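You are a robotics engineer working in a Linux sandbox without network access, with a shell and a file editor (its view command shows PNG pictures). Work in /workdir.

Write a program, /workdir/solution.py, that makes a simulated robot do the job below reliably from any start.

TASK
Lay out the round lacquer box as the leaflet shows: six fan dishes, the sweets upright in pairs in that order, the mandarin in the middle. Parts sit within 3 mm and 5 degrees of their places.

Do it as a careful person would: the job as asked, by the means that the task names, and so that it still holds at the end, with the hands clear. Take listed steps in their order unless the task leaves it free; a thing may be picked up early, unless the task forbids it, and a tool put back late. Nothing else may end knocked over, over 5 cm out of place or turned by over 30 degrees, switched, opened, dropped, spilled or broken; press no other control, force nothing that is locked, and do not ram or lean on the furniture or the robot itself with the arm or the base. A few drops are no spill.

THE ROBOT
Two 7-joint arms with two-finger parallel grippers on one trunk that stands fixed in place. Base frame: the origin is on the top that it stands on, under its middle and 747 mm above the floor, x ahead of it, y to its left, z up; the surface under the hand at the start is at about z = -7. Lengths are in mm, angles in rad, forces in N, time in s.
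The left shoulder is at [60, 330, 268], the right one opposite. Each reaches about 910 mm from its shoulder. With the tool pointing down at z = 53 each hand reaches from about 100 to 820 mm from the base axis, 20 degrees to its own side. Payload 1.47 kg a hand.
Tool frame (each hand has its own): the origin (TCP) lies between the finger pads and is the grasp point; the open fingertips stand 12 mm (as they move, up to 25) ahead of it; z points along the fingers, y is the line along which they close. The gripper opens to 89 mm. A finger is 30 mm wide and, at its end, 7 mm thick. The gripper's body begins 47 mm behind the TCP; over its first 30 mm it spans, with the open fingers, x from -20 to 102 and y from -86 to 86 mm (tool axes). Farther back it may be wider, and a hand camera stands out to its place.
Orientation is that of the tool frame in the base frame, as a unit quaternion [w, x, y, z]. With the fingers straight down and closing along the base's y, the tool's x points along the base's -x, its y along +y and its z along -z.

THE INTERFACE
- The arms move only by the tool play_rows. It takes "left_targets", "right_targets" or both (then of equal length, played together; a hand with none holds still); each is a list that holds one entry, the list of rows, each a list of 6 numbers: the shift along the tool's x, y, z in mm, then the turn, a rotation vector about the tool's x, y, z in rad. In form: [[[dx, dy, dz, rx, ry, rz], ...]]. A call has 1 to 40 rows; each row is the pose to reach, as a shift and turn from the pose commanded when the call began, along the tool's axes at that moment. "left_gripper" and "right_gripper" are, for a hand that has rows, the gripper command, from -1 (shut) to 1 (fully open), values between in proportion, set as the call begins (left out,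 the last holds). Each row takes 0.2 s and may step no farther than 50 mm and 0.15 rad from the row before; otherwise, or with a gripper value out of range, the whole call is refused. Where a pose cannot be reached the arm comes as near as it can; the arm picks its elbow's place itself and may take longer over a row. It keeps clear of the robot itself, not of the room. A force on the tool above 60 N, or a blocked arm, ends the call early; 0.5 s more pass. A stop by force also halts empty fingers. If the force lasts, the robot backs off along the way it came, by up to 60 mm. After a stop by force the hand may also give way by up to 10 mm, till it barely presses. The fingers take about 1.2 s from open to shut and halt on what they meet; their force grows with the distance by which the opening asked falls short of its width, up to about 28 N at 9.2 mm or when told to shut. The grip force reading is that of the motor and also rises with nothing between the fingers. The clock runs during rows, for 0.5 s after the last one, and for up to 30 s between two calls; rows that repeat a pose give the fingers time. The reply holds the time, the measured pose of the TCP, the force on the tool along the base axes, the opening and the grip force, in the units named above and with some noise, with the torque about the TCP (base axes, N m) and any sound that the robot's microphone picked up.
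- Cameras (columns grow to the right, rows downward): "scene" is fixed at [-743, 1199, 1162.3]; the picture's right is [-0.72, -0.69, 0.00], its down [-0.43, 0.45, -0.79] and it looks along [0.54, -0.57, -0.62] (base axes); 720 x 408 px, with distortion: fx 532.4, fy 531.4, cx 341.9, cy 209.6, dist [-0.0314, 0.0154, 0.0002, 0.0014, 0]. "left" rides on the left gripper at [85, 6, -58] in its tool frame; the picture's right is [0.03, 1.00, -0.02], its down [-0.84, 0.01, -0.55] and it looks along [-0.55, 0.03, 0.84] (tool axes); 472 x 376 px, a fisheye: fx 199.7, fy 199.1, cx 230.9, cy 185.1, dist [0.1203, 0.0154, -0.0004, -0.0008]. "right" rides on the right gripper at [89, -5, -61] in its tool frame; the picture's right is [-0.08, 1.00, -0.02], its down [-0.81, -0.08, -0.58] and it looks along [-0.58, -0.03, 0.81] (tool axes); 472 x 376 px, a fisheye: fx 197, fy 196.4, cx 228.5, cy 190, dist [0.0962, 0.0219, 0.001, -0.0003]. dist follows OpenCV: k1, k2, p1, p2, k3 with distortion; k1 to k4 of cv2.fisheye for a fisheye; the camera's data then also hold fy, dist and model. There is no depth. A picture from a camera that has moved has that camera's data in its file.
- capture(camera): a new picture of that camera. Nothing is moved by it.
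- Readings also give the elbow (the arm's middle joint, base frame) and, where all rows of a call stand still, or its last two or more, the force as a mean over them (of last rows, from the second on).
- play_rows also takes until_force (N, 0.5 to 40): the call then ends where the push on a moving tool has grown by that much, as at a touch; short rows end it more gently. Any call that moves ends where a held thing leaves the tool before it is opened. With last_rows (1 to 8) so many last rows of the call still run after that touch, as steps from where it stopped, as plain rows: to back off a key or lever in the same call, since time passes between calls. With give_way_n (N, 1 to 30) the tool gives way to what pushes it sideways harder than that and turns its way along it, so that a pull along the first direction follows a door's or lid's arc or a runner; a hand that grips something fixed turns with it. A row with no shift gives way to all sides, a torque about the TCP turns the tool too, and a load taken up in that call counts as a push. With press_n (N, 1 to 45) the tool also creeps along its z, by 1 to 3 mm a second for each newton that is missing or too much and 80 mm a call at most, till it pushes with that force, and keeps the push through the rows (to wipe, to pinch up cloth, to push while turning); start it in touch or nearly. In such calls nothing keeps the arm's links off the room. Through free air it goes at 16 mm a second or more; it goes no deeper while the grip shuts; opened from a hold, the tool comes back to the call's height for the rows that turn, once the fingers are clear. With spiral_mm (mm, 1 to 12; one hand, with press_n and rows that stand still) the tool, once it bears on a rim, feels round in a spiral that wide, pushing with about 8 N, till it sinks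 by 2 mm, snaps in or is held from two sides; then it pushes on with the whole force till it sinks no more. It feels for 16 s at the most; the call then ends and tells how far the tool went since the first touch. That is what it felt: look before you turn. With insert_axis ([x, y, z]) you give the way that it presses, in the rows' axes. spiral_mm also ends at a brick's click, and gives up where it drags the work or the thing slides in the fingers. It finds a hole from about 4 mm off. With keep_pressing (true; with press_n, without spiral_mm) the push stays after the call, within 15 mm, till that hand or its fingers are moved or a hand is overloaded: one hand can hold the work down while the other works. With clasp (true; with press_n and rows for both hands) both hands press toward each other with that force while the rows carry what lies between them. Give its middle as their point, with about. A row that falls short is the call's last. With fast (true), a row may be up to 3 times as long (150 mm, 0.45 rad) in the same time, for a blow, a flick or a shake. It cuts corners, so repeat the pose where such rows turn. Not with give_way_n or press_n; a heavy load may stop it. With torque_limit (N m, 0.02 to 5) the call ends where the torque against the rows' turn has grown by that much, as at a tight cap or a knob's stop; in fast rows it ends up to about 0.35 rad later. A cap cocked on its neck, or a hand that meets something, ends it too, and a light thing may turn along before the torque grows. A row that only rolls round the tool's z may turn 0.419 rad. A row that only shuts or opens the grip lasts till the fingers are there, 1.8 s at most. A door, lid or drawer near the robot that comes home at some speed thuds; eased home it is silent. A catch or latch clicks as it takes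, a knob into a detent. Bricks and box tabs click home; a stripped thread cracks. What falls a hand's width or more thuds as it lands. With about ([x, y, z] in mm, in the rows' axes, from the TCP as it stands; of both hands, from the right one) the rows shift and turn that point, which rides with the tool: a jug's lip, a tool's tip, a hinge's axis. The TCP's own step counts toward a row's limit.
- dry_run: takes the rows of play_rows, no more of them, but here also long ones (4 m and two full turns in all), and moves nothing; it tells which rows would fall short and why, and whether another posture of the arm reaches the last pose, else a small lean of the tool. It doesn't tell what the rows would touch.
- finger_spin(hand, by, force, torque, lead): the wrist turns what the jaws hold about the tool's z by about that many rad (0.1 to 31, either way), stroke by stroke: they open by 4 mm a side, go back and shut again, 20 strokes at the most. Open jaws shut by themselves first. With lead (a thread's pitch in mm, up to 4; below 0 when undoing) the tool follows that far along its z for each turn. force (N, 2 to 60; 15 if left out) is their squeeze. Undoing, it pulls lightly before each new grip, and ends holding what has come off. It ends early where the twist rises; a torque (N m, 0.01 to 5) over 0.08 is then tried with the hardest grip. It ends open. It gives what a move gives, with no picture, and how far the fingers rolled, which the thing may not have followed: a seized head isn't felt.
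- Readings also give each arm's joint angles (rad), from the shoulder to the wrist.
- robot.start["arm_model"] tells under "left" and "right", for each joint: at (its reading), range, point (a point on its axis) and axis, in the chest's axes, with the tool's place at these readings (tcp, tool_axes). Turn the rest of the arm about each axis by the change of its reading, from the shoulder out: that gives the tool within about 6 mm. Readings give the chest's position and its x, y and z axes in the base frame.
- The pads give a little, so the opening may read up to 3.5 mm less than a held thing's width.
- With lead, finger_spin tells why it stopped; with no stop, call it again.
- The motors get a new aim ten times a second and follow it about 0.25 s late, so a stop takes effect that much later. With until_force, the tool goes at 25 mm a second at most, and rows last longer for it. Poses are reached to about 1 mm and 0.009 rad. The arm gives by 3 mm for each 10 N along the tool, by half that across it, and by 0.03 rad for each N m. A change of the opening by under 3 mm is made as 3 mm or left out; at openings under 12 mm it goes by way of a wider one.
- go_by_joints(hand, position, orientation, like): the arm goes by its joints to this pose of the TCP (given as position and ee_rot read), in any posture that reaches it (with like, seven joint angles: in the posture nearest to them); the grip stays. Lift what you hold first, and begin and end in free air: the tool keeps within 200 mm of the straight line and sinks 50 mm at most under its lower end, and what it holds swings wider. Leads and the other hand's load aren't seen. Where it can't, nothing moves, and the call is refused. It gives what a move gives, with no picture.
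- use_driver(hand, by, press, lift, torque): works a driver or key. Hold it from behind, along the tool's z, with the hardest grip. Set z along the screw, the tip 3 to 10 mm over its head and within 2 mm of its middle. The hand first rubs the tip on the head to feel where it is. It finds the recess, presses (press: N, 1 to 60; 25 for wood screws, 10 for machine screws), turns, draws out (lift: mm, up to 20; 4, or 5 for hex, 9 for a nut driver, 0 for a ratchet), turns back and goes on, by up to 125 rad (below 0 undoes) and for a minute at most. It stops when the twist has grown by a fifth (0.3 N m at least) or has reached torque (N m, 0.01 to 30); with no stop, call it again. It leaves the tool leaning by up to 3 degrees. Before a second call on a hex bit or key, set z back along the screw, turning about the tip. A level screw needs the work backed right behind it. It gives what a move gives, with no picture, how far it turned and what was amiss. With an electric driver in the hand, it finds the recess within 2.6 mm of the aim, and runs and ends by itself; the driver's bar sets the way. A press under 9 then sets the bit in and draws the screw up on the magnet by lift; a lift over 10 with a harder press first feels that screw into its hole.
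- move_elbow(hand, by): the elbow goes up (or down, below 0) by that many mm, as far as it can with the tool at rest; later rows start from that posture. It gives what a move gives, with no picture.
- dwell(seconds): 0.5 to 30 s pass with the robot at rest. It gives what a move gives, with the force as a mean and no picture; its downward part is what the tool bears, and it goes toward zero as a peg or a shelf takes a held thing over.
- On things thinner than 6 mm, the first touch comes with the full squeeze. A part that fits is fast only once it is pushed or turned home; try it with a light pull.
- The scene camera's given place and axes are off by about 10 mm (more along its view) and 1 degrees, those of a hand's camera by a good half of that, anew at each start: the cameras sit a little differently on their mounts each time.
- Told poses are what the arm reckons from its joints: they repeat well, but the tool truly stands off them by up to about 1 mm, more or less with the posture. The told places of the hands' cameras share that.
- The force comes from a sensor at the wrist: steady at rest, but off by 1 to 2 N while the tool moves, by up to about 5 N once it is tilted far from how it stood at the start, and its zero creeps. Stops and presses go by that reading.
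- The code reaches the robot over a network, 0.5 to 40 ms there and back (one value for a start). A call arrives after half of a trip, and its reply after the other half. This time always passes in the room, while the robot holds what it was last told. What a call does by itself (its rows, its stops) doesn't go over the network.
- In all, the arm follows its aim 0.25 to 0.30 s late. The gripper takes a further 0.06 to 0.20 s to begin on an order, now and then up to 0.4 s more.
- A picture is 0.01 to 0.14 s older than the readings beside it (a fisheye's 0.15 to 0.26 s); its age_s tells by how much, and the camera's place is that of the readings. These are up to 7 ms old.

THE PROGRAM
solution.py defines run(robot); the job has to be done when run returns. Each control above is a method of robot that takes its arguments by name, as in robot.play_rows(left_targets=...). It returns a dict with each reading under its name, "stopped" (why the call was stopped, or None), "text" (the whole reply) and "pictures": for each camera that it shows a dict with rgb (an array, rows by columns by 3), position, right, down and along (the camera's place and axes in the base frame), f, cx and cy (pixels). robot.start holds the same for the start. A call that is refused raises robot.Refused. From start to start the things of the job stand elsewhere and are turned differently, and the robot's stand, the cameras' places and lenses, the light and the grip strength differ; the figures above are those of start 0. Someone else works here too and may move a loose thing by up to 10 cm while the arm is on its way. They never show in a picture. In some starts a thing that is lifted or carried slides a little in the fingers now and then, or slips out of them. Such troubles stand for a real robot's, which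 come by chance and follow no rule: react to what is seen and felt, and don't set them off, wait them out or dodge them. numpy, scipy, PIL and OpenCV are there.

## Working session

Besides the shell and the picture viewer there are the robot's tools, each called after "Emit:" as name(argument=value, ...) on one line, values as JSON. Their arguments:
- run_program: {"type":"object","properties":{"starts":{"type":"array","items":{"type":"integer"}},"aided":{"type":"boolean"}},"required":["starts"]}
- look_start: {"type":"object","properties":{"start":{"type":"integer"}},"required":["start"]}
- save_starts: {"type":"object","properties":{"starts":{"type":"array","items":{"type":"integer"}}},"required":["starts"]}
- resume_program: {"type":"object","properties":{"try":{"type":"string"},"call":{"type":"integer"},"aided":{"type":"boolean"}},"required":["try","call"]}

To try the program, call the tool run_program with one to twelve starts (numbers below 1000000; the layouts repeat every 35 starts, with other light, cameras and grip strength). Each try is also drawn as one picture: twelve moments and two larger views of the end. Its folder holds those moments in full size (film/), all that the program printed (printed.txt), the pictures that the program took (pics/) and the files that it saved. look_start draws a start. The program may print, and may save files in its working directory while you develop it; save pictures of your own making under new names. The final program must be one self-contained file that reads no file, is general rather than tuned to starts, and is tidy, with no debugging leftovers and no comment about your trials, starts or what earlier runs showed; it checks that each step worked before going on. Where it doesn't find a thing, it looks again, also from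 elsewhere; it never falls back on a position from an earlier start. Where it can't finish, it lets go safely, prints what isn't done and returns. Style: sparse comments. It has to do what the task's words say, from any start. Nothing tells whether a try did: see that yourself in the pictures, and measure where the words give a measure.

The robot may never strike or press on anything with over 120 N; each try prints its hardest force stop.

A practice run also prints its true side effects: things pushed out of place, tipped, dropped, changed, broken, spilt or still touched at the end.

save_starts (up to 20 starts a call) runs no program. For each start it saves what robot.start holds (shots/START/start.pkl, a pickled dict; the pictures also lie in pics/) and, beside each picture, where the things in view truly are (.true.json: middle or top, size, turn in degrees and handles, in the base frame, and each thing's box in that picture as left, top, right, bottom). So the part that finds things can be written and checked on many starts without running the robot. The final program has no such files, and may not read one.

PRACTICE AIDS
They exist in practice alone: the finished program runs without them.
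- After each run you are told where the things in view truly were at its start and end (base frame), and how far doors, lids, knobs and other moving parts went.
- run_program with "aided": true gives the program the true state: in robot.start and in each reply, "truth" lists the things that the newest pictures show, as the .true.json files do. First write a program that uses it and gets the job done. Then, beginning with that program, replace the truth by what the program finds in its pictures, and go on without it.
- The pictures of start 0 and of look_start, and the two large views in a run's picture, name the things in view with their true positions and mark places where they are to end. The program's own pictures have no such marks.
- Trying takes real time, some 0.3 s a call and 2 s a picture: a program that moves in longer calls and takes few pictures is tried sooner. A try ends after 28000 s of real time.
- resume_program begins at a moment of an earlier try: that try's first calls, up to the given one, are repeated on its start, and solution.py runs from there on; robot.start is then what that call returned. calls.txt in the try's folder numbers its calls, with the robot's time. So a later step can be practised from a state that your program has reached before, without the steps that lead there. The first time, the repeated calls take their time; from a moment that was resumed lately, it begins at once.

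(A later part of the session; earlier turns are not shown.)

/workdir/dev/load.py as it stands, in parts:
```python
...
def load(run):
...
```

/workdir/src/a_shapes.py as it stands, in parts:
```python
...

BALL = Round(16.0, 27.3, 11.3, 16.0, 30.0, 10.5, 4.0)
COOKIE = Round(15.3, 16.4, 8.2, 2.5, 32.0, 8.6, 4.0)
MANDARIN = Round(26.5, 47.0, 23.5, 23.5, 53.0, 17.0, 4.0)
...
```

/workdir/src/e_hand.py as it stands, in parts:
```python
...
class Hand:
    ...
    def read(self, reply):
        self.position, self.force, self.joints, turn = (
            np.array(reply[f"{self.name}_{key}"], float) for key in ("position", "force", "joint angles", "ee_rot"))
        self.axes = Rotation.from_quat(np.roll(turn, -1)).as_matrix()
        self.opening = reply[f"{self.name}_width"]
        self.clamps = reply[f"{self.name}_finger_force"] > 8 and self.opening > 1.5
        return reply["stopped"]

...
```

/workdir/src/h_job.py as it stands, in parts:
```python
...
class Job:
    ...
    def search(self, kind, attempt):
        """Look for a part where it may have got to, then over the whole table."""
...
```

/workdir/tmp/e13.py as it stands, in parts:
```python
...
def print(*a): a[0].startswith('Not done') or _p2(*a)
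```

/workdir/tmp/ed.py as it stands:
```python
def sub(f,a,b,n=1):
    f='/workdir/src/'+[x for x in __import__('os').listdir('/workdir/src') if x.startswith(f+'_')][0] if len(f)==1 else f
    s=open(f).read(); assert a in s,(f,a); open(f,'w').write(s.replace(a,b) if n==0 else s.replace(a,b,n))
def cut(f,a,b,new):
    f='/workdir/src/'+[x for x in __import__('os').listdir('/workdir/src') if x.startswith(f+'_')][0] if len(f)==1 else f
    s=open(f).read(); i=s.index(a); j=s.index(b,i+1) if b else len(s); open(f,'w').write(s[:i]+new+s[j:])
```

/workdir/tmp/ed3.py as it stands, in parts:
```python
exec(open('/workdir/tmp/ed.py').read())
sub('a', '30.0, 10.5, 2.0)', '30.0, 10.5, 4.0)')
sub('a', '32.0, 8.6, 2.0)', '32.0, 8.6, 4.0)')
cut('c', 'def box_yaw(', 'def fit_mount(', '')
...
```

```bash
cd /workdir && for r in runs/034_*; do cp $r/data.pkl data/$(basename $r).pkl; done; ls runs/034_start14; cat tmp/e13.py; W=170 ./nt 034_start14 | grep -n -A22 "PLAN rose" | head -90
```

```text
calls.txt
data.pkl
film
film.png
log.pkl
notes.txt
pics
printed.txt
solution.py
def _lay(self):
    for hand in self.hands: hand.follow([at_height(hand.pose, HIGH), hand.rest])
    self.prepare(0)
    S = self.scene; k0 = int(S.box.at[0] / 10) % 6; sq = [3, 3.7, 4.5, 5.5, 7, 12]
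    for i, kind in enumerate(SWEETS):
        q = sq[(i + k0) % 6]; out = []
        for t in S.loose(kind):
            try:
                m = self.choose([m for m in self.planner.moves([t], [replace(t)])])
                m = replace(m, grasp=replace(m.grasp, tight=m.grasp.width - q, width=m.grasp.width - q / 2)); n = len(_REC.log)
                while not self.take(m): pass
                h = self.hand; h.follow([raised(h.pose, 20)], 30.0); h.follow([raised(h.pose, -20)], 10.0)
                j = max(j for j in range(n, len(_REC.log)) if h.name + '_gripper' in _REC.log[j][1])
                out.append(' '.join(f"{m.grasp.width + q / 2 - r[h.name + '_width']:.1f}/{r[h.name + '_finger_force']}" for _, _, r in _REC.log[j:]))
                h.settle_at(m.grasp.width + 12); self.holding = None; self.withdraw(); self.measure(t, h.pose, h.opening)
            except Trouble as e: out.append(str(e)); self.let_go()
        _p2(f'{kind} {q}: ' + ' | '.join(out))
Job.lay_out = _lay
def _score(): return ''
_p2 = print
def print(*a): a[0].startswith('Not done') or _p2(*a)
271:482/p72 PLAN rose right 0.82 [313.4 -261.1 39. 3.5 0.] (3, 1) [307.1 49.9 47. 2.3 0.] [8. 0. -34.9] 43.83
272-486/p73 track taro True 1.00 0.64 0.64 
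273-486/p73 track rose True 0.93 0.61 0.34 E[0. 0.2 1.1]
274-488/p73 lower -1.21 [-1.1 0.2 0.1] None
275-490/p73 grip 25.83 26.70 1.50
276-493/p74 box True 0.87 E[1.8 1.1 2.8] 0.6deg
277-494/p74 held (array([-0.3, 0.1, -1.7]), 0)
278-495/p74 lower -0.65 [-1.1 0.2 -0.2] None
279-496/p74 lower 0.55 [-1.1 0.3 1.8] None
280-497/p74 STOP stop4 the held thing left the tool; the commanded pose is now the measured one [-1.1 0.2 0.]
281-499/p74 grip 30.93 31.20 0.00
282-504/p75 box True 0.94 E[0. 1.1 2.7] 0.7deg
283-504/p75 track dish True 1.00 E[-1.3 0.1 1.6] 0.5deg
284-504/p75 track dish True 1.00 E[0.7 0.4 1.6] 0.5deg
285-504/p75 track rose True 1.00 1.13 0.29 E[-0.6 -0.2 1.6]
286-504/p75 MISS rose (3, 1) True [-2.7 -1.9] E[-0.6 -0.2 1.6]
287-505/p75 PUSH rose right 0.16 [298.8 50.1 56.9 3. 0.] (3, 1) [294.7 53.5 56.9 3. 0.] [0. 4. -43.2] 33.06
288-509/p75 grip 38.06 37.90 0.00
289-511/p76 box True 0.90 E[-0.4 1.1 2.6] 0.7deg
290-511/p76 track dish True 1.00 E[-1.7 0. 1.6] 0.6deg
291-511/p76 track rose True 1.00 1.17 0.29 E[-1.1 -0.2 1.6]
292-511/p76 MISS rose (3, 1) True [-2.6 -1.9] E[-1.1 -0.2 1.6]
293-513/p76 lower 0.36 [-1.2 0.2 0.] None
--
298:520/p77 PLAN rose right 0.93 [391.2 -202.4 39. 3.7 0.] (3, -1) [326.7 51.1 48.5 2.1 0.] [-8. 0. -34.9] 43.83
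299-524/p78 track rose True 1.00 0.94 0.34 E[-0.2 0.4 1.1]
300-526/p78 lower 0.09 [-1.1 0. 0.2] None
301-530/p78 grip 25.83 26.50 0.80
302-533/p79 box True 0.89 E[1.2 1.2 2.7] 0.6deg
303-534/p79 held (array([-0. , 0.2, -0.5]), 0)
304-535/p79 lower 0.29 [-1. 0.2 0.] None
305-536/p79 lower 0.69 [-1. 0.3 1.3] None
306-539/p79 grip 30.93 31.20 0.00
307-544/p80 box True 0.92 E[0.2 0.8 2.7] 0.7deg
308-544/p80 track dish True 1.00 E[0.1 -0.3 1.6] 0.5deg
309-544/p80 track cocoa True 1.00 1.04 0.91 E[-0.6 1.1 1.6]
310-544/p80 track rose True 0.83 1.58 0.33 E[-1.6 -0.2 1.6]
311-544/p80 track rose True 0.90 1.66 0.26 E[0.5 0.6 1.6]
312-544/p80 MISS rose (3, -1) True [-0.5 -1.4] E[0.5 0.6 1.6]
313-545/p80 PUSH rose right 0.22 [319.8 61.5 51. 3.2 0.] (3, -1) [316.7 63.2 51. 3.2 0.] [0. 22.3 -37.2] 69.61
314-549/p81 box True 0.89 E[-0.2 0.7 2.6] 0.7deg
315-549/p81 track dish True 1.00 E[-0.3 -0.5 1.6] 0.3deg
316-549/p81 track cocoa True 1.00 0.91 0.91 E[-0.7 0.8 1.5]
317-549/p81 track rose True 0.94 1.68 0.34 E[-0.9 -0.3 1.5]
318-549/p81 track rose True 0.89 1.94 0.28 E[-0.2 0.3 1.5]
319-549/p81 MISS rose (3, -1) True [-0.6 -1.1] E[-0.2 0.3 1.5]
320-551/p81 lower 0.23 [-0.9 0.2 0.3] None
```

```bash
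cd /workdir && cat > tmp/b1.py <<'E'
import sys,pickle,re,numpy as np
run,kind=sys.argv[1:3]
L=pickle.load(open(f'runs/{run}/log.pkl','rb')); N=open(f'runs/{run}/notes.txt').read().splitlines()
P=[(int(l.split('/')[0]),l) for l in N if re.search(' (PLAN|PUSH|TURN) ',l)]+[(len(L),'')]
for (a,l),(b,_) in zip(P,P[1:]):
    if kind in l:
        h='left' if 'left' in l else 'right'; print(re.sub(' +',' ',l)[:130]); o=[]
        for i in range(a,b):
            n,k,r=L[i]
            if n=='play_rows':
                g=k.get(h+'_gripper'); o.append((f'<{i}:{(g+1)/2*88.7:.1f}>' if g is not None else '')+f"{r[h+'_width']}/{r[h+'_finger_force']}"+(f"F{np.round(r[h+'_force'][2],1)}" if 'until_force' in k else '')+('!' if r['stopped'] else '')+(' SOUND' if 'heard' in r['text'] or 'sound' in r['text'] else ''))
        print('   ',' '.join(o))
E
python tmp/b1.py 034_start14 rose; python tmp/b1.py 034_start17 green; python tmp/b1.py 034_start26 sesam;  python tmp/b1.py 034_start6 rose; python tmp/b1.py 034_start6 taro; python tmp/b1.py 034_start8 taro
```

```text
482/p72 PLAN rose right 0.82 [ 313.4 -261.1 39. 3.5 0. ] (3, 1) [307.1 49.9 47. 2.3 0. ] [ 8. 0. -34.9] 43.83
    69.2/0.0 <485:43.8>44.4/0.1 44.4/0.0 44.4/0.0F0.1 <489:25.8>26.7/1.7 26.7/1.5 26.5/1.1 26.5/1.4 26.5/0.6 26.5/1.3F-0.2 26.5/1.1F1.8 30.8/0.9! <498:30.9>31.2/0.0 31.2/0.0 31.2/0.1 31.2/0.2 31.2/0.0
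505/p75 PUSH rose right 0.16 [298.8 50.1 56.9 3. 0. ] (3, 1) [294.7 53.5 56.9 3. 0. ] [ 0. 4. -43.2] 33.06
    31.2/0.0 <508:38.1>37.9/0.1 37.9/0.0 <510:33.1>33.2/0.1 33.2/0.1 33.2/0.0F0.0 33.2/0.2 33.2/0.1 33.2/0.0 33.2/0.0
520/p77 PLAN rose right 0.93 [ 391.2 -202.4 39. 3.7 0. ] (3, -1) [326.7 51.1 48.5 2.1 0. ] [ -8. 0. -34.9] 43.83
    33.2/0.0 <523:43.8>44.0/0.0 44.0/0.0 44.0/0.0F0.2 <527:25.8>26.7/1.5 24.8/13.3 26.5/0.0! 26.5/0.8 26.5/0.1 26.5/0.4 26.5/0.7 26.5/0.7F0.0 26.5/0.9F1.3 26.5/0.2 <538:30.9>31.2/0.0 31.2/0.0 31.2/0.0 31.2/0.1 31.2/0.1
545/p80 PUSH rose right 0.22 [319.8 61.5 51. 3.2 0. ] (3, -1) [316.7 63.2 51. 3.2 0. ] [ 0. 22.3 -37.2] 69.61
    31.2/0.0 <548:69.6>69.2/0.1 69.2/0.0 69.2/0.0F0.3 69.6/0.2 69.2/0.2 69.2/0.1 69.2/0.0
339/p53 PLAN green right 0.82 [ 398.9 -418.6 38.9 2.1 0. ] (1, 1) [ 375.9 -242.7 45.9 0.6 0. ] [ 8. 0. -34.7] 43.63
    32.8/0.0 <342:43.6>43.9/0.1 43.9/0.1 43.9/0.1F0.2 <346:25.6>31.7/1.1! 25.9/0.0 25.9/0.3 25.9/0.3 25.9/0.8 25.9/0.3 25.9/0.4F0.2 25.9/0.6F0.8! 25.9/0.2F0.4! 25.9/0.2 <357:30.7>31.3/0.1 31.3/0.1 31.3/0.1 31.3/0.0 31.3/0.0
364/p56 PUSH green right 0.14 [ 410.7 -238.3 41.6 1.3 0. ] (1, 1) [ 414.9 -238.4 41.6 1.3 0. ] [ 0. 31.9 -30.7] 88.70
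    31.3/0.1 <367:88.7>88.9/0.1 88.9/0.0 88.9/0.0 88.9/0.2F0.0 88.9/0.0 88.9/0.0 88.9/0.1 88.9/0.1
380/p59 PUSH green right 0.34 [ 383.3 -238.3 54.3 3. 0. ] (1, 1) [ 383.9 -242. 54.3 3. 0. ] [ 0. -4. -43.1] 32.89
    88.9/0.1 <383:32.9>32.8/0.0
385/p60 PLAN green right 1.18 [ 409.3 -459.5 38.9 4.7 0. ] (1, -1) [ 362.5 -258.5 45.7 3.7 0. ] [ 8. 0. -34.7] 43.63
    32.8/0.0 <388:43.6>43.6/0.0 43.6/0.0 43.6/0.1F0.0 <392:25.6>26.3/1.1 26.3/1.3 26.3/1.5 26.3/1.4 26.3/1.3 26.3/1.3F-0.2 26.3/1.3F0.7! 23.8/0.0F0.1! 25.9/1.6 <402:30.7>31.0/0.1 31.0/0.0 31.0/0.1 31.0/0.0 31.0/0.0
409/p63 PUSH green right 0.19 [ 368.5 -292.3 41.8 3.4 0. ] (1, -1) [ 369.7 -295.3 41.8 3.4 0. ] [ 0. -31.9 -30.7] 88.70
    31.0/0.2 <412:88.7>88.9/0.1 88.9/0.0 88.9/0.1F0.0 88.9/0.1 88.9/0.0 88.9/0.1 88.9/0.1
845/p127 PUSH green right 1.02 [ 387.3 -242.8 56.8 2. 0.2] (1, 1) [ 390.5 -240.4 56.8 2. 0.2] [ 6.4 4. -45.6] 32.89
    88.9/0.0 <848:32.9>32.8/0.0 32.8/0.1 32.8/0.0 <855:88.7>88.9/0.0 88.9/0.0 88.9/0.1 88.9/0.1 88.9/0.1 88.9/0.0 88.9/0.1 88.9/0.0 88.9/0.2 88.9/0.1 88.9/0.0 88.9/0.0 88.9/0.0 88.9/0.0 88.9/0.0 88.9/0.1 88.9/0.1 88.9/0.1 88.9/0.1 88.9/0.0 88.9/0.1 88.9/0.0 88.9/0.0 88.9/0.1 88.9/0.1 88.9/0.0 88.9/0.1 88.9/0.0 88.9/0.2 88.9/0.1 88.9/0.0 88.9/0.1 88.9/0.1 88.9/0.0
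323/p64 PLAN sesam right 1.22 [ 181.3 -569.3 38.3 5. 0. ] (0, 1) [ 277.5 -347. 44. 3.2 0. ] [ -8. 0. -34.2] 42.75
    12.7/0.1 <326:42.7>42.9/0.0 42.9/0.1 42.9/0.1F-0.1 <330:24.7>25.9/2.7! 25.1/0.1! 25.7/0.2 25.7/0.2 25.7/0.0 25.7/0.4 25.7/0.4 25.7/0.7F-0.5 25.7/0.3F0.2! 25.7/0.5F0.2! 25.7/0.1 <342:29.8>30.5/0.2 30.5/0.1 30.5/0.0 30.5/0.1 30.5/0.1
349/p67 PUSH sesam right 0.27 [ 284.1 -349.2 52.3 3.5 0. ] (0, 1) [ 285.3 -353.9 52.3 3.5 0. ] [ 0. -4. -42.6] 32.15
    30.5/0.1 <352:37.1>37.3/0.1 37.3/0.0 <354:32.1>32.4/0.1 32.4/0.1 32.4/0.0F0.8! 32.4/0.0F0.8 32.4/0.0 32.4/0.0 32.4/0.0 32.4/0.1
365/p69 PLAN sesam right 2.20 [ 241.1 -593.3 39.8 5.9 0.5] (0, -1) [ 253.4 -346.9 45.5 5.8 0.5] [ -4. 0. -35.8] 42.75
    32.4/0.0 <368:42.7>42.4/0.1 42.4/0.1 42.4/0.0F-0.5 <372:24.7>25.1/1.7 25.1/2.0 25.1/2.3 25.1/2.0 25.1/1.4 25.1/2.3F-0.9 25.1/1.8F-1.1! 25.1/2.5F-0.4! 25.1/1.8 <382:29.8>30.0/0.1 30.0/0.0 30.0/0.1 30.0/0.0 30.0/0.2
389/p72 PUSH sesam right 0.83 [ 244.1 -342.3 54.7 5.8 0.2] (0, -1) [ 241.5 -346.2 54.7 5.8 0.2] [ 6.4 4. -45.1] 32.15
    30.0/0.0 <392:37.1>37.3/0.0 37.3/0.1 <394:32.1>32.1/0.0 32.1/0.1 32.1/0.0 32.1/0.0F-0.3 32.1/0.2 32.1/0.0 32.1/0.2 32.1/0.1
529/p78 PLAN rose right 0.96 [ 297.9 -238.9 37.8 1.3 0. ] (3, 1) [292.2 35. 46.6 2.3 0. ] [ 8. 0. -33.9] 42.12
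    66.0/0.0 <532:42.1>42.0/0.0 42.0/0.1 42.0/0.0F-0.5 <536:24.1>24.5/1.2 24.5/0.9 24.5/1.2 24.5/1.1 24.5/1.8F-0.6 24.5/0.7F-0.2! 24.5/1.2F0.6! 24.5/1.6 <545:29.2>29.2/0.0 29.2/0.1 29.2/0.1 29.2/0.0 29.2/0.1
552/p81 PUSH rose right 0.11 [282.4 35.3 54.4 2.8 0. ] (3, 1) [280. 38.6 54.4 2.7 0. ] [ 0. 4. -42.2] 31.62
    29.2/0.1 <555:36.6>36.5/0.0 36.5/0.0 <557:31.6>31.2/0.1 31.2/0.1 31.2/0.0F-0.5 31.5/0.2 31.2/0.0 31.2/0.1 31.2/0.0
567/p83 PLAN rose right 2.57 [ 417.6 -251.9 39.4 3.2 0.3] (3, -1) [317. 35.6 47.7 5.2 0.3] [ -0.1 0. -35.4] 42.12
    31.2/0.0 <570:42.1>42.5/0.1 42.5/0.0 <573:36.1>36.5/0.0 36.5/0.1F-0.4 <575:24.1>29.5/1.5! 24.5/0.4 24.5/0.4 24.5/0.5 24.5/0.4 24.5/0.1F-0.6 24.5/0.6F-0.9! 24.5/0.5F-0.4! 24.5/0.0 <585:29.2>29.2/0.0 29.2/0.2 29.5/0.0 29.5/0.0 29.2/0.1 29.2/0.1 29.2/0.0
595/p86 PUSH rose right 0.23 [331.4 62. 41.5 4.8 0. ] (3, -1) [333.8 66.2 41.5 4.8 0. ] [ 0. -32.5 -29.7] 88.70
    29.2/0.0 <598:88.7>88.5/0.1 88.5/0.1 88.5/0.1F-0.3 88.8/0.1 88.8/0.1 88.5/0.0 88.8/0.0
706/p102 PLAN taro right 1.02 [ 328.4 -208.2 37.8 1.4 0. ] (5, -1) [238.2 -75.9 44.6 1.1 0. ] [ 8. 0. -33.9] 42.12
    65.2/0.0 <709:42.1>42.5/0.0 42.5/0.0 42.5/0.1F-0.6 <713:24.1>19.5/13.6 24.0/0.9! 24.0/0.4 24.0/0.2 24.0/0.3 24.0/0.7 24.0/0.1F-0.8 24.0/0.5F0.0! 24.0/0.9F-0.9! 24.0/0.5 <724:29.2>28.8/0.1 28.8/0.0 28.8/0.0 28.8/0.0 28.8/0.1 28.8/0.1 28.8/0.0
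734/p105 PUSH taro right 0.12 [214.9 -67.3 48.4 0.4 0. ] (5, -1) [210.4 -66.8 48.4 0.4 0. ] [ 0. -21. -37.2] 65.62
    28.8/0.1 <737:65.6>65.5/0.1 65.5/0.0 65.5/0.1F-0.7 65.5/0.1 65.5/0.1 65.5/0.1 65.5/0.2
747/p107 PLAN taro right 2.07 [ 385.7 -223.5 39.4 4.5 0.3] (5, 1) [252.7 -96.8 47.3 4.6 0.3] [ -0.1 0. -35.4] 42.12
    65.5/0.0 65.5/0.1 <751:42.1>41.5/0.0 41.5/0.0 41.5/0.1F-0.9 <755:24.1>24.5/1.0 24.5/1.9 24.5/1.4 24.5/0.7 24.5/1.2 24.5/1.5F-0.9 24.5/1.2F-0.9! 24.5/1.7F-0.6! 24.5/1.1 <765:29.2>29.2/0.1 29.2/0.0 29.2/0.0 29.2/0.1 29.2/0.0
772/p110 PUSH taro right 0.07 [ 241.9 -112.7 48.4 4.8 0. ] (5, 1) [ 239.2 -116.6 48.4 4.8 0. ] [ 0. 21. -37.2] 65.62
    29.2/0.1 <775:65.6>66.5/0.0 66.5/0.1 66.5/0.0F-0.7 66.5/0.0 66.5/0.0 66.5/0.0 66.5/0.1
723/p111 PLAN taro right 1.35 [ 257.6 -484. 40.5 4.1 0.2] (5, -1) [ 202.7 -184.7 47.8 1. 0.2] [ 3.9 0. -36.3] 44.30
    88.3/0.0 <726:44.3>44.2/0.1 44.2/0.1 44.2/0.1F0.4 <730:26.3>26.9/2.4 26.9/1.9 26.9/1.3 26.9/1.4 26.9/1.5 26.9/2.2 26.9/1.4 26.9/1.5 26.9/1.9F0.2 26.9/1.2F0.7! 26.9/1.7F0.5! 26.9/1.6 <743:31.4>31.7/0.1 31.7/0.0 31.7/0.0 31.7/0.2 31.7/0.1 31.7/0.2
751/p114 PUSH taro left 0.72 [ 200.1 -179. 54.2 3.4 0. ] (5, -1) [ 196.1 -181.1 54.2 3.4 0. ] [ 0. -4. -43.4] 33.45
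    33.9/0.2 33.9/0.0 33.9/0.0 33.9/0.1F1.1! 33.9/0.1F0.9 33.9/0.6 33.9/0.2 33.9/0.1 33.9/0.0 33.9/0.1 33.9/0.1
767/p116 PLAN taro right 2.35 [ 222. -383. 40.9 1. 0.5] (5, 1) [ 209.2 -213.2 48.3 1.6 0.5] [ -4. 0. -36.7] 38.30
    31.7/0.0 <770:38.3>38.7/0.1 38.7/0.1 38.7/0.1F0.0 <774:26.3>29.1/0.1 26.2/0.1! 26.2/0.4 26.2/0.4 26.2/0.1 26.2/0.3 26.2/0.4F0.2 26.9/0.4F0.6! 26.9/0.0F0.8! 26.2/0.2 <785:31.4>31.7/0.0 31.7/0.0 31.7/0.1 31.7/0.0 31.7/0.0 31.7/0.1
793/p119 PUSH taro left 0.78 [ 210.8 -216.6 54.6 3.5 0. ] (5, 1) [ 207.5 -219.2 54.6 3.6 0. ] [ 0. -4. -43.4] 33.45
    33.9/0.2 33.9/0.1 33.9/0.0 33.9/0.0F1.3! 33.9/0.0F1.0 33.9/0.1 33.9/0.1 33.9/0.0 33.9/0.1 33.9/0.0 33.9/0.0
809/p121 PUSH taro left 0.07 [ 209.5 -217.6 55.3 3.8 0. ] (5, 1) [ 207. -220.6 55.3 3.8 0. ] [ 0. -4. -43.4] 33.45
    33.9/0.0 33.9/0.1 33.9/0.1F0.7 33.9/0.1 33.9/0.1 33.9/0.2 33.9/0.1 33.9/0.0 33.9/0.0 33.9/0.1 33.9/0.0
```

```bash
cd /workdir && cat > tmp/b2.py <<'E'
import sys,pickle,re,numpy as np,glob,os
from collections import Counter
for batch in sys.argv[1:]:
  C=Counter(); ex=[]
  for run in sorted(glob.glob(f'runs/{batch}_*')):
    if not os.path.exists(run+'/log.pkl'): continue
    L=pickle.load(open(f'{run}/log.pkl','rb')); N=open(f'{run}/notes.txt').read().splitlines()
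    P=[(int(l.split('/')[0]),l) for l in N if re.search(' (PLAN|PUSH|TURN) ',l)]+[(len(L),'')]
    for (a,l),(b,_) in zip(P,P[1:]):
        if ' PLAN ' not in l or 'dish' in l or 'BOX' in l: continue
        kind=l.split()[2]; kind='cookie' if kind in('cocoa','almon') else 'mand' if kind=='manda' else 'ball'
        h='left' if 'left' in l else 'right'
        G=[(i,(L[i][1][h+'_gripper']+1)/2*88.7) for i in range(a,b) if L[i][0]=='play_rows' and h+'_gripper' in L[i][1]]
        low=[i for i in range(a,b) if 'until_force' in L[i][1]]
        G=[g for g in G if low and g[0]>low[0]]
        if len(G)<2: continue
        (i0,t),(i1,_)=G[:2]; R=[(L[i][2],L[i][1]) for i in range(i0,i1) if L[i][0]=='play_rows']
        w=np.array([r[h+'_width'] for r,k in R]); f=np.array([r[h+'_finger_force'] for r,k in R]); m=np.median(w)
        odd=(abs(w-m)>1.0)|(f>5)|np.array(['left the tool' in (r['stopped'] or '') for r,k in R])
        C[kind]+=1; C[kind+' close']+=odd[:2].any(); C[kind+' later']+=odd[2:].any(); C[kind+' F']+=np.median(f); C[kind+' lag']+=m-t
        if odd.any(): ex.append(f"{run[-2:]}{l.split()[2][:2]} lag{m-t:.1f}:"+','.join(f'{j}:{w[j]-m:.1f}/{f[j]}' for j in np.flatnonzero(odd)))
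  print(batch,{k:round(float(v),1) for k,v in C.items()}); print('  ',' | '.join(ex))
E
python tmp/b2.py 024 025 032 034
```

```text
024 {'ball': 32.0, 'ball close': 13.0, 'ball later': 1.0, 'ball F': 17.6, 'ball lag': 5.7, 'cookie': 16.0, 'cookie close': 5.0, 'cookie later': 0.0, 'cookie F': 10.0, 'cookie lag': 3.7, 'mand': 3.0, 'mand close': 3.0, 'mand later': 3.0, 'mand F': 22.3, 'mand lag': 10.4}
   t0gr lag0.1:0:0.5/0.4,1:0.0/0.3 | t0ro lag0.6:0:7.6/1.0 | t0ro lag0.1:0:1.7/2.7 | t0ta lag0.6:0:0.0/0.4 | t0ma lag3.8:0:0.0/8.9,1:0.0/8.7,2:0.0/8.7,3:0.0/9.0,4:0.0/8.9,5:0.0/8.3,6:0.0/8.5,7:0.0/8.9 | t1se lag0.2:1:0.0/0.1 | t1co lag-0.1:0:1.3/1.9 | t1ro lag-0.9:0:4.3/0.0,1:2.3/2.0 | t4se lag-0.2:0:-4.0/0.0,1:0.0/0.1 | t4gr lag0.2:6:0.0/0.8 | t4gr lag0.6:0:2.8/0.1 | t4co lag0.7:0:6.8/0.9 | t4ro lag0.2:0:0.4/1.8 | t4al lag0.7:0:-0.4/0.1 | t4ma lag3.6:0:0.0/7.4,1:0.0/7.4,2:0.0/7.5,3:0.0/7.4,4:0.0/7.6,5:0.0/7.7,6:0.0/7.8,7:0.0/7.0,8:0.0/7.2,9:0.0/7.9 | t7gr lag0.2:0:6.5/1.0 | t7co lag0.2:0:2.5/1.1 | t7co lag0.2:0:0.6/1.0 | t7ro lag0.8:0:6.3/0.0,1:0.3/1.1 | t7ro lag-0.1:0:2.3/1.4 | t7ta lag0.2:0:3.6/1.6 | t7ma lag3.0:0:0.0/5.7,1:0.0/5.3,2:0.0/6.2,3:0.0/5.6,4:0.0/6.3,5:0.0/5.9,6:0.0/6.7,7:0.0/6.3
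025 {'ball': 63.0, 'ball close': 18.0, 'ball later': 3.0, 'ball F': 73.5, 'ball lag': 24.6, 'cookie': 35.0, 'cookie close': 7.0, 'cookie later': 0.0, 'cookie F': 32.0, 'cookie lag': 14.1, 'mand': 8.0, 'mand close': 6.0, 'mand later': 6.0, 'mand F': 45.5, 'mand lag': 20.6}
   t1se lag0.5:0:7.2/0.1,1:0.4/2.1 | t1ro lag0.1:0:0.8/0.6 | t1ma lag2.4:0:0.0/5.8,1:0.0/5.7,2:0.0/5.7,3:0.0/5.9,4:0.0/6.2,5:0.0/6.2,6:0.0/6.3,7:0.0/6.2 | 10gr lag0.5:1:0.0/0.1 | 10gr lag0.0:6:0.0/0.1 | 10gr lag0.0:6:0.0/0.7 | 13gr lag0.6:0:-0.3/1.1 | 13gr lag0.6:0:5.3/0.9 | 13co lag0.8:0:8.0/1.0 | 13al lag0.8:0:0.0/0.2 | 13ta lag0.6:0:0.4/1.2 | 13ta lag0.3:0:0.7/0.9 | 13ma lag2.7:0:0.0/8.7,1:0.0/8.6,2:0.0/9.0,3:0.0/8.3,4:0.0/8.8,5:0.0/9.3,6:0.0/8.8,7:0.0/8.6,8:0.0/9.4,9:0.0/8.4 | 15se lag-0.0:0:0.0/0.0 | 15gr lag0.6:0:1.0/3.8 | 15ro lag0.6:0:6.3/0.8 | 15ro lag0.6:0:9.5/0.1 | 15al lag0.3:0:8.3/0.0,1:0.7/2.8 | 15ma lag3.1:0:0.0/5.5,1:0.0/6.2,2:0.0/5.3,3:0.0/5.2,4:0.0/5.4,5:0.0/5.8,6:0.0/5.7 | t3se lag1.1:0:-2.7/21.1,1:5.0/0.9,2:-2.0/9.1 | t3gr lag1.1:0:-0.3/0.4 | t3ta lag0.8:0:0.0/0.6 | t3ma lag2.8:0:0.0/6.2,1:0.0/6.2,2:0.0/5.9,3:0.0/5.8,4:0.0/6.1,5:0.0/5.9,6:0.0/6.5,7:0.0/5.9 | 30se lag0.1:0:0.0/0.5 | 30al lag0.2:0:0.3/1.4 | 33gr lag1.0:0:0.0/1.9 | 33ma lag2.5:0:0.0/5.3,3:0.0/5.3 | t5gr lag0.2:0:7.0/1.0 | t5co lag0.1:0:0.0/0.0 | t5co lag0.6:0:7.5/0.6 | t5ro lag-0.3:0:8.8/1.0 | t5al lag0.1:0:2.9/0.0,1:0.0/0.2 | t5ma lag3.1:0:0.0/6.6,1:0.0/6.0,2:0.0/6.7,3:0.0/7.0,4:0.0/6.1,5:0.0/6.4,6:0.0/6.0,7:0.0/6.3,8:0.0/6.4
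032 {'ball': 49.0, 'ball close': 16.0, 'ball later': 4.0, 'ball F': 43.2, 'ball lag': 12.3, 'cookie': 24.0, 'cookie close': 8.0, 'cookie later': 0.0, 'cookie F': 18.2, 'cookie lag': 8.9, 'mand': 8.0, 'mand close': 3.0, 'mand later': 5.0, 'mand F': 39.6, 'mand lag': 18.8}
   11se lag-0.2:0:2.0/0.9 | 11gr lag0.2:6:0.0/0.8 | 11co lag0.6:0:-0.4/0.1 | 11ro lag0.6:6:-1.2/0.2 | 11al lag0.6:0:0.0/0.0 | 11ta lag0.2:6:0.0/1.1 | 11ma lag3.0:0:0.0/5.1,1:0.0/5.7,2:0.0/5.8,3:0.0/5.6,4:0.0/5.3,5:0.0/5.3,6:0.0/5.1,7:0.0/5.5 | 15co lag-0.6:0:9.2/0.9 | 15ro lag0.5:0:7.2/0.1 | 15ro lag-0.1:0:4.5/0.1 | 15ro lag0.8:7:-3.2/17.5,8:0.0/1.9 | 15ta lag0.8:0:6.9/1.4 | 15ma lag2.7:2:0.0/5.3 | 15ma lag3.0:0:0.0/5.3,1:0.0/5.5,2:0.0/5.4,3:0.0/5.5,4:0.0/5.5,5:0.0/5.5,6:0.0/5.4,7:0.0/5.5 | 23se lag0.8:0:-0.5/0.1 | 23co lag0.4:0:8.0/1.0 | 23ro lag-0.9:0:10.2/0.2 | 24gr lag1.0:0:0.0/6.3,1:7.9/1.0 | 24ro lag1.0:0:-2.5/0.0,1:0.0/2.2 | 24ro lag1.0:0:0.0/0.7 | 24ma lag2.3:4:0.0/5.1 | 29se lag0.5:0:4.4/1.0 | 29ro lag0.5:0:0.0/0.1 | 29ro lag-0.2:0:3.5/0.4 | 29al lag0.2:0:3.2/0.7 | 30se lag0.1:0:-0.4/0.1 | 30gr lag-0.3:0:0.0/0.0 | 30co lag0.2:0:0.0/0.7 | 30ro lag-0.3:0:0.0/0.1 | 30al lag0.5:0:3.1/0.5 | 30al lag0.9:0:-0.4/0.2 | 30ta lag0.1:0:2.6/1.4 | 30ma lag2.0:0:0.7/8.9,1:0.7/8.7,2:0.7/8.9,3:0.0/7.3,4:0.0/7.1,5:0.0/7.0,6:0.0/7.7,7:0.0/7.7
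034 {'ball': 94.0, 'ball close': 16.0, 'ball later': 12.0, 'ball F': 175.4, 'ball lag': 72.9, 'cookie': 50.0, 'cookie close': 11.0, 'cookie later': 9.0, 'cookie F': 77.8, 'cookie lag': 28.8, 'mand': 16.0, 'mand close': 11.0, 'mand later': 13.0, 'mand F': 84.9, 'mand lag': 33.9}
   14se lag0.2:0:6.1/0.1,1:2.0/4.4,2:2.0/6.4 | 14gr lag0.2:0:-1.6/0.1,1:2.4/3.3 | 14ro lag0.7:7:4.3/0.9 | 14ro lag0.7:1:-1.7/13.3,2:0.0/0.0 | 17gr lag0.3:0:5.8/1.1 | 17gr lag0.7:7:-2.5/0.0 | 17co lag0.5:0:5.7/1.3 | 17al lag0.5:0:5.4/0.9 | 17ma lag1.6:0:0.0/5.2,1:0.0/5.6,2:0.0/5.5,3:0.0/5.4,4:0.0/5.4,5:0.0/5.8,7:0.0/6.0,8:0.0/5.6 | 18se lag0.6:0:-0.8/14.8,1:5.2/1.1 | 18gr lag1.0:0:5.3/1.2,1:6.8/0.4 | 18al lag0.8:0:2.4/1.2 | 18ma lag2.8:0:0.0/6.9,1:0.0/6.6,2:0.0/6.6,3:0.0/7.1,4:0.0/6.9,5:0.0/6.8,6:0.0/7.5,7:0.0/6.5 | 20gr lag0.5:1:1.5/4.4,5:0.0/1.0 | 20gr lag0.1:1:6.4/1.2 | 20co lag-0.3:3:0.0/0.0 | 20co lag-0.0:6:0.0/1.8 | 20co lag-0.3:0:1.6/3.3,1:1.6/3.6 | 20ro lag0.5:0:0.8/2.4 | 20ro lag0.5:0:2.5/6.2 | 21co lag1.1:6:-0.8/5.2,7:0.0/2.3 | 21ro lag1.4:6:-2.0/11.4 | 22co lag1.1:8:-4.0/17.6,9:0.4/3.5 | 22co lag1.1:6:-2.1/12.9,7:-2.3/0.1 | 22ro lag1.0:6:-2.3/11.3,7:2.1/1.7 | 22ma lag2.6:0:0.0/6.4,1:0.0/6.3,2:0.0/5.7,3:0.0/5.8,4:0.0/5.8,5:0.0/6.1,6:0.0/5.6,7:0.0/6.0 | 22ma lag2.6:0:0.0/6.0,1:0.0/6.5,2:0.0/6.2,3:0.0/6.5,4:0.0/5.9,5:0.0/5.8,6:0.0/5.8,7:0.0/6.4 | 25co lag1.1:7:-0.7/5.1,8:-0.2/2.1 | 25co lag1.1:0:-2.3/18.4,1:7.6/0.8,2:-3.6/0.1 | 25ta lag0.3:1:0.5/2.3 | 25ma lag2.8:0:0.0/7.3,1:0.0/7.4,2:0.0/6.3,3:0.0/6.8,4:0.0/6.9,5:0.0/6.8,6:0.0/7.2,7:0.0/7.2 | 26se lag1.0:0:0.2/2.7,1:-0.6/0.1 | 26gr lag1.0:7:-2.2/12.5,8:6.4/1.0 | 26al lag-1.0:0:5.6/1.4 | 26al lag0.6:0:0.2/0.8 | 26ta lag0.4:0:0.6/0.9 | 26ma lag1.5:0:0.0/6.0,1:0.0/5.2,2:0.0/5.7,3:0.0/5.9,4:0.0/5.6,5:0.0/5.4,6:0.0/5.1,7:0.0/5.3,8:0.0/5.5 | 26ma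 lag2.1:0:0.0/6.0,1:0.0/6.2,2:0.0/6.7,3:0.0/6.7,4:0.0/6.6,5:0.0/5.7,6:0.0/6.9,7:0.0/6.7 | 27al lag1.1:7:-1.4/11.4,8:0.6/2.6 | 27ma lag3.1:0:0.0/5.6,1:0.0/6.1,2:0.0/5.5,3:0.0/6.1,4:0.0/5.2,5:0.0/5.9,6:0.0/5.6,7:0.0/5.7 | 31se lag-0.2:6:0.3/0.8 | 31se lag0.1:6:0.0/1.6 | 31gr lag-0.2:6:0.3/0.5 | 31co lag0.3:4:-0.2/0.1 | t6co lag0.5:0:5.0/1.1 | t6co lag0.0:0:1.2/3.6 | t6ro lag0.4:0:5.0/1.5 | t6ta lag-0.1:0:-4.5/13.6,1:0.0/0.9 | t6ma lag1.5:0:1.6/10.2,1:1.6/10.6,2:1.6/10.2 | t8co lag0.2:0:9.6/0.6,1:1.6/5.4 | t8ro lag0.9:7:1.9/0.1 | t8al lag0.2:0:5.4/0.0,1:0.9/3.7 | t8ta lag-0.1:0:2.9/0.1,1:0.0/0.1 | t8ma lag2.0:3:0.0/5.1 | t8ma lag2.0:0:0.0/5.1,1:0.0/5.5,3:0.0/5.3,4:0.0/5.4,5:0.0/5.2,6:0.0/5.2,7:0.0/5.4 | t8ma lag2.3:1:0.0/5.1,3:0.0/5.2 | t8ma lag2.0:4:0.0/5.4,6:0.0/5.1,7:0.0/5.1
```

```bash
cd /workdir && python - <<'E'
import sys; sys.path.insert(0,'tmp')
from ed import *
sub('a','30.0, 10.5, 4.0)','30.0, 10.5, 2.0)'); sub('a','32.0, 8.6, 4.0)','32.0, 8.6, 2.0)')
E
W=170 ./nt 034_start31 | grep -n -A200 "PLAN cocoa" | grep -v "track dish\| box True" | cut -d: -f2- | cut -c1-175 | head -90
```

```text
395/p60 PLAN cocoa right 1.34 [314.7 -377. 37.8 1.1 0.] (2, -1) [412.5 11.2 47.6 1.4 0.] [-8. 0. -33.5] 46.65
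195-399/p61 track cocoa True 1.00 1.09 1.12 E[0.3 -0.5 0.6]
196-401/p61 lower 0.18 [0.3 0.5 0.2] None
197-403/p61 grip 28.65 28.80 0.30
199-407/p62 held (array([-0.1, -0.1, -0.4]), 0)
200-408/p62 lower 0.52 [0.2 0.8 -0.3] None
201-410/p62 lower 2.42 [0.4 0.9 0.8] stop5
202-413/p62 grip 33.75 33.60 0.00
205-418/p63 track green True 0.79 3.25 0.39 E[0.1 -0. -0.1]
206-418/p63 track cocoa True 1.00 0.84 1.01 E[-0.3 0.4 -0.1]
207-418/p63 MISS cocoa (2, -1) True [-2.2 0.1] E[-0.3 0.4 -0.1]
208-419/p63 PUSH cocoa right 0.33 [430.9 19.6 41.6 1.3 0.] (2, -1) [433.8 21. 41.6 1.3 0.] [-8. 19.4 -29.] 71.43
211-423/p64 track green True 0.83 3.25 0.42 E[1.3 -0.3 -0.5]
212-423/p64 track cocoa True 0.90 1.09 1.01 E[0.9 -0. -0.5]
213-423/p64 MISS cocoa (2, -1) True [-2.3 -0.3] E[0.9 -0. -0.5]
214-425/p64 lower 0.22 [0.7 0.6 -0.3] None
217-431/p65 track green True 0.90 3.18 0.40 E[1.2 -0.2 -0.5]
218-431/p65 track cocoa True 0.85 0.99 0.98 E[0.2 -0.3 -0.5]
219-431/p65 MISS cocoa (2, -1) True [-0.6 -0.2] E[0.2 -0.3 -0.5]
432/p65 PLAN cocoa right 1.51 [407.8 -340.8 37.8 2.9 0.] (2, 1) [399.7 27. 47.4 4.7 0.] [-8. 0. -33.5] 46.65
221-436/p66 track cocoa True 0.96 0.84 1.06 E[0.2 0.4 0.6]
222-438/p66 lower 0.78 [0.7 0.6 -0.3] None
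223-440/p66 grip 28.65 29.10 1.40
224-443/p66 STOP stop1 the held thing left the tool; the commanded pose is now the measured one [0.5 0.5 0.]
 stop1 the held thing left the tool; the commanded pose is now the measured one
226-446/p66 lower 0.08 [0.3 0.6 -0.3] None
227-448/p66 grip 33.75 33.60 0.00
228-456/p68 detect cocoa cookie (array([415.2, -343.6, 4.3]), 150) unseen ['t1.00[250.4 -286.4 4.3]', 'r0.85E[-1.7 -1.7 0.6]', 'r1.00E[-0.1 0.5 0.6]', 'a0.92E[-2.4 2.6 0.6]',
457/p68 PLAN cocoa right 1.31 [296.1 -237.2 37.8 2.2 0.] (2, 1) [399.7 27. 47.4 1.5 0.] [8. 0. -33.5] 46.65
230-461/p69 track rose True 1.00 0.39 0.47 E[0.1 -0.1 0.6]
231-461/p69 track taro True 1.00 1.91 0.69 
232-461/p69 track cocoa True 0.61 2.70 0.45 
462/p69 PLAN cocoa right 1.22 [284.8 -231.1 37.8 1.7 0.] (2, 1) [399.7 27. 47.4 1.5 0.] [8. 0. -33.5] 46.65
234-465/p70 track rose True 1.00 0.60 0.42 E[-0.5 0.5 0.6]
235-465/p70 track cocoa True 1.00 2.71 0.45 
236-467/p70 lower 0.78 [0.8 0.9 0.1] None
237-469/p70 grip 28.65 28.80 0.50
239-473/p71 held False
240-474/p71 lower 0.01 [0.6 0.8 -0.2] None
241-476/p71 lower 2.21 [0.8 0.3 0.5] stop5
242-479/p71 grip 33.75 33.60 0.10
245-484/p72 track cocoa True 0.94 1.34 1.07 E[1. 0.2 -0.5]
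246-484/p72 track cocoa True 1.00 4.20 0.37 
247-484/p72 MISS cocoa (2, 1) True [-3.4 0.1] 
248-485/p72 PUSH cocoa right 1.23 [416.3 49.1 35.2 1.7 0.] (2, 1) [419.1 52.6 35.2 1.7 0.] [8. 28. -23.1] 88.70
251-489/p73 track cocoa True 1.00 1.32 1.09 E[0.9 0.2 -0.5]
252-489/p73 track cocoa True 1.00 4.24 0.40 
253-489/p73 MISS cocoa (2, 1) True [-3.5 -0.1] 
254-491/p73 lower 0.57 [0.7 0.5 0.] None
257-497/p74 track cocoa True 1.00 1.34 1.07 E[1. 0.1 -0.5]
258-497/p74 track cocoa True 1.00 4.21 0.39 
259-497/p74 MISS cocoa (2, 1) True [-1.3 0.2] 
260-498/p74 PLAN rose right 0.60 [287.2 -221.4 39.6 3. 0.] (3, 1) [318.1 47.9 47.5 2.4 0.] [8. 0. -35.3] 44.61
261-502/p75 track rose False 0.00 
262-505/p76 track rose False 0.00 
 the rose coconut ball is not where it was
264-513/p78 detect rose coconut ball (array([279.5, -223.5, 4.3]), 150) unseen ['r0.85E[-1.7 -1.7 0.6]', 't1.00[341.9 -259.4 4.3]', 't1.00[250.4 -287.6 4.3]', 'r0.87[357.5 -8
265-514/p78 PLAN rose right 6.05 [180. -323.8 38.1 0.3 0.8] (3, 1) [300.3 38.3 47.5 2.8 0.8] [-12.7 0. -33.9] 38.61
266-518/p79 track rose True 0.75 0.40 0.28 E[-1.9 -1.3 0.6]
267-520/p79 lower -0.07 [1. 0.3 0.1] None
268-522/p79 grip 26.61 26.40 0.10
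270-527/p80 held (array([1.9, -0.4, -0.8]), 0)
271-528/p80 lower -0.35 [-0.8 -0.4 0.1] None
272-529/p80 lower 0.55 [-0.8 -0.1 0.5] None
273-532/p80 grip 31.71 31.50 0.00
276-537/p81 track rose True 1.00 0.74 0.35 E[-0.5 0.8 -0.5]
277-537/p81 MISS rose (3, 1) True [-1.4 2.] E[-0.5 0.8 -0.5]
278-538/p81 PUSH rose right 0.25 [308.6 47.5 55.8 1.6 0.] (3, 1) [311. 51.2 55.8 1.6 0.] [0. 4. -43.6] 33.71
279-542/p81 grip 38.71 38.40 0.00
282-544/p82 track rose True 0.83 0.58 0.37 E[-0.4 0.9 -0.9]
283-544/p82 MISS rose (3, 1) True [-1. 2.1] E[-0.4 0.9 -0.9]
284-547/p82 lower 0.28 [0.7 0.5 -0.1] None
287-553/p83 track rose True 0.83 0.63 0.34 E[0.1 1.1 -0.9]
288-553/p83 MISS rose (3, 1) True [1. -1.2] E[0.1 1.1 -0.9]
289-556/p83 straighten [0.5 -0.6 -0. 2.4 -0. 1.1 0.]
 no grasp is in reach
291-559/p83 straighten [0.5 -0.6 -0. 2.4 -0. 1.1 0.]
 no grasp is in reach
293-561/p83 straighten [0.5 -0.6 -0. 2.4 -0. 1.1 0.]
 no grasp is in reach
295-564/p83 straighten [0.5 -0.6 -0. 2.4 -0. 1.1 0.]
 no grasp is in reach
297-566/p83 straighten [0.5 -0.6 -0. 2.4 -0. 1.1 0.]
 no grasp is in reach
299-569/p83 straighten [0.5 -0.6 -0. 2.4 -0. 1.1 0.]
 no grasp is in reach
301-571/p83 straighten [0.5 -0.6 -0. 2.4 -0. 1.1 0.]
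 no grasp is in reach
303-574/p83 straighten [0.5 -0.6 -0. 2.4 -0. 1.1 0.]
 no grasp is in reach
```

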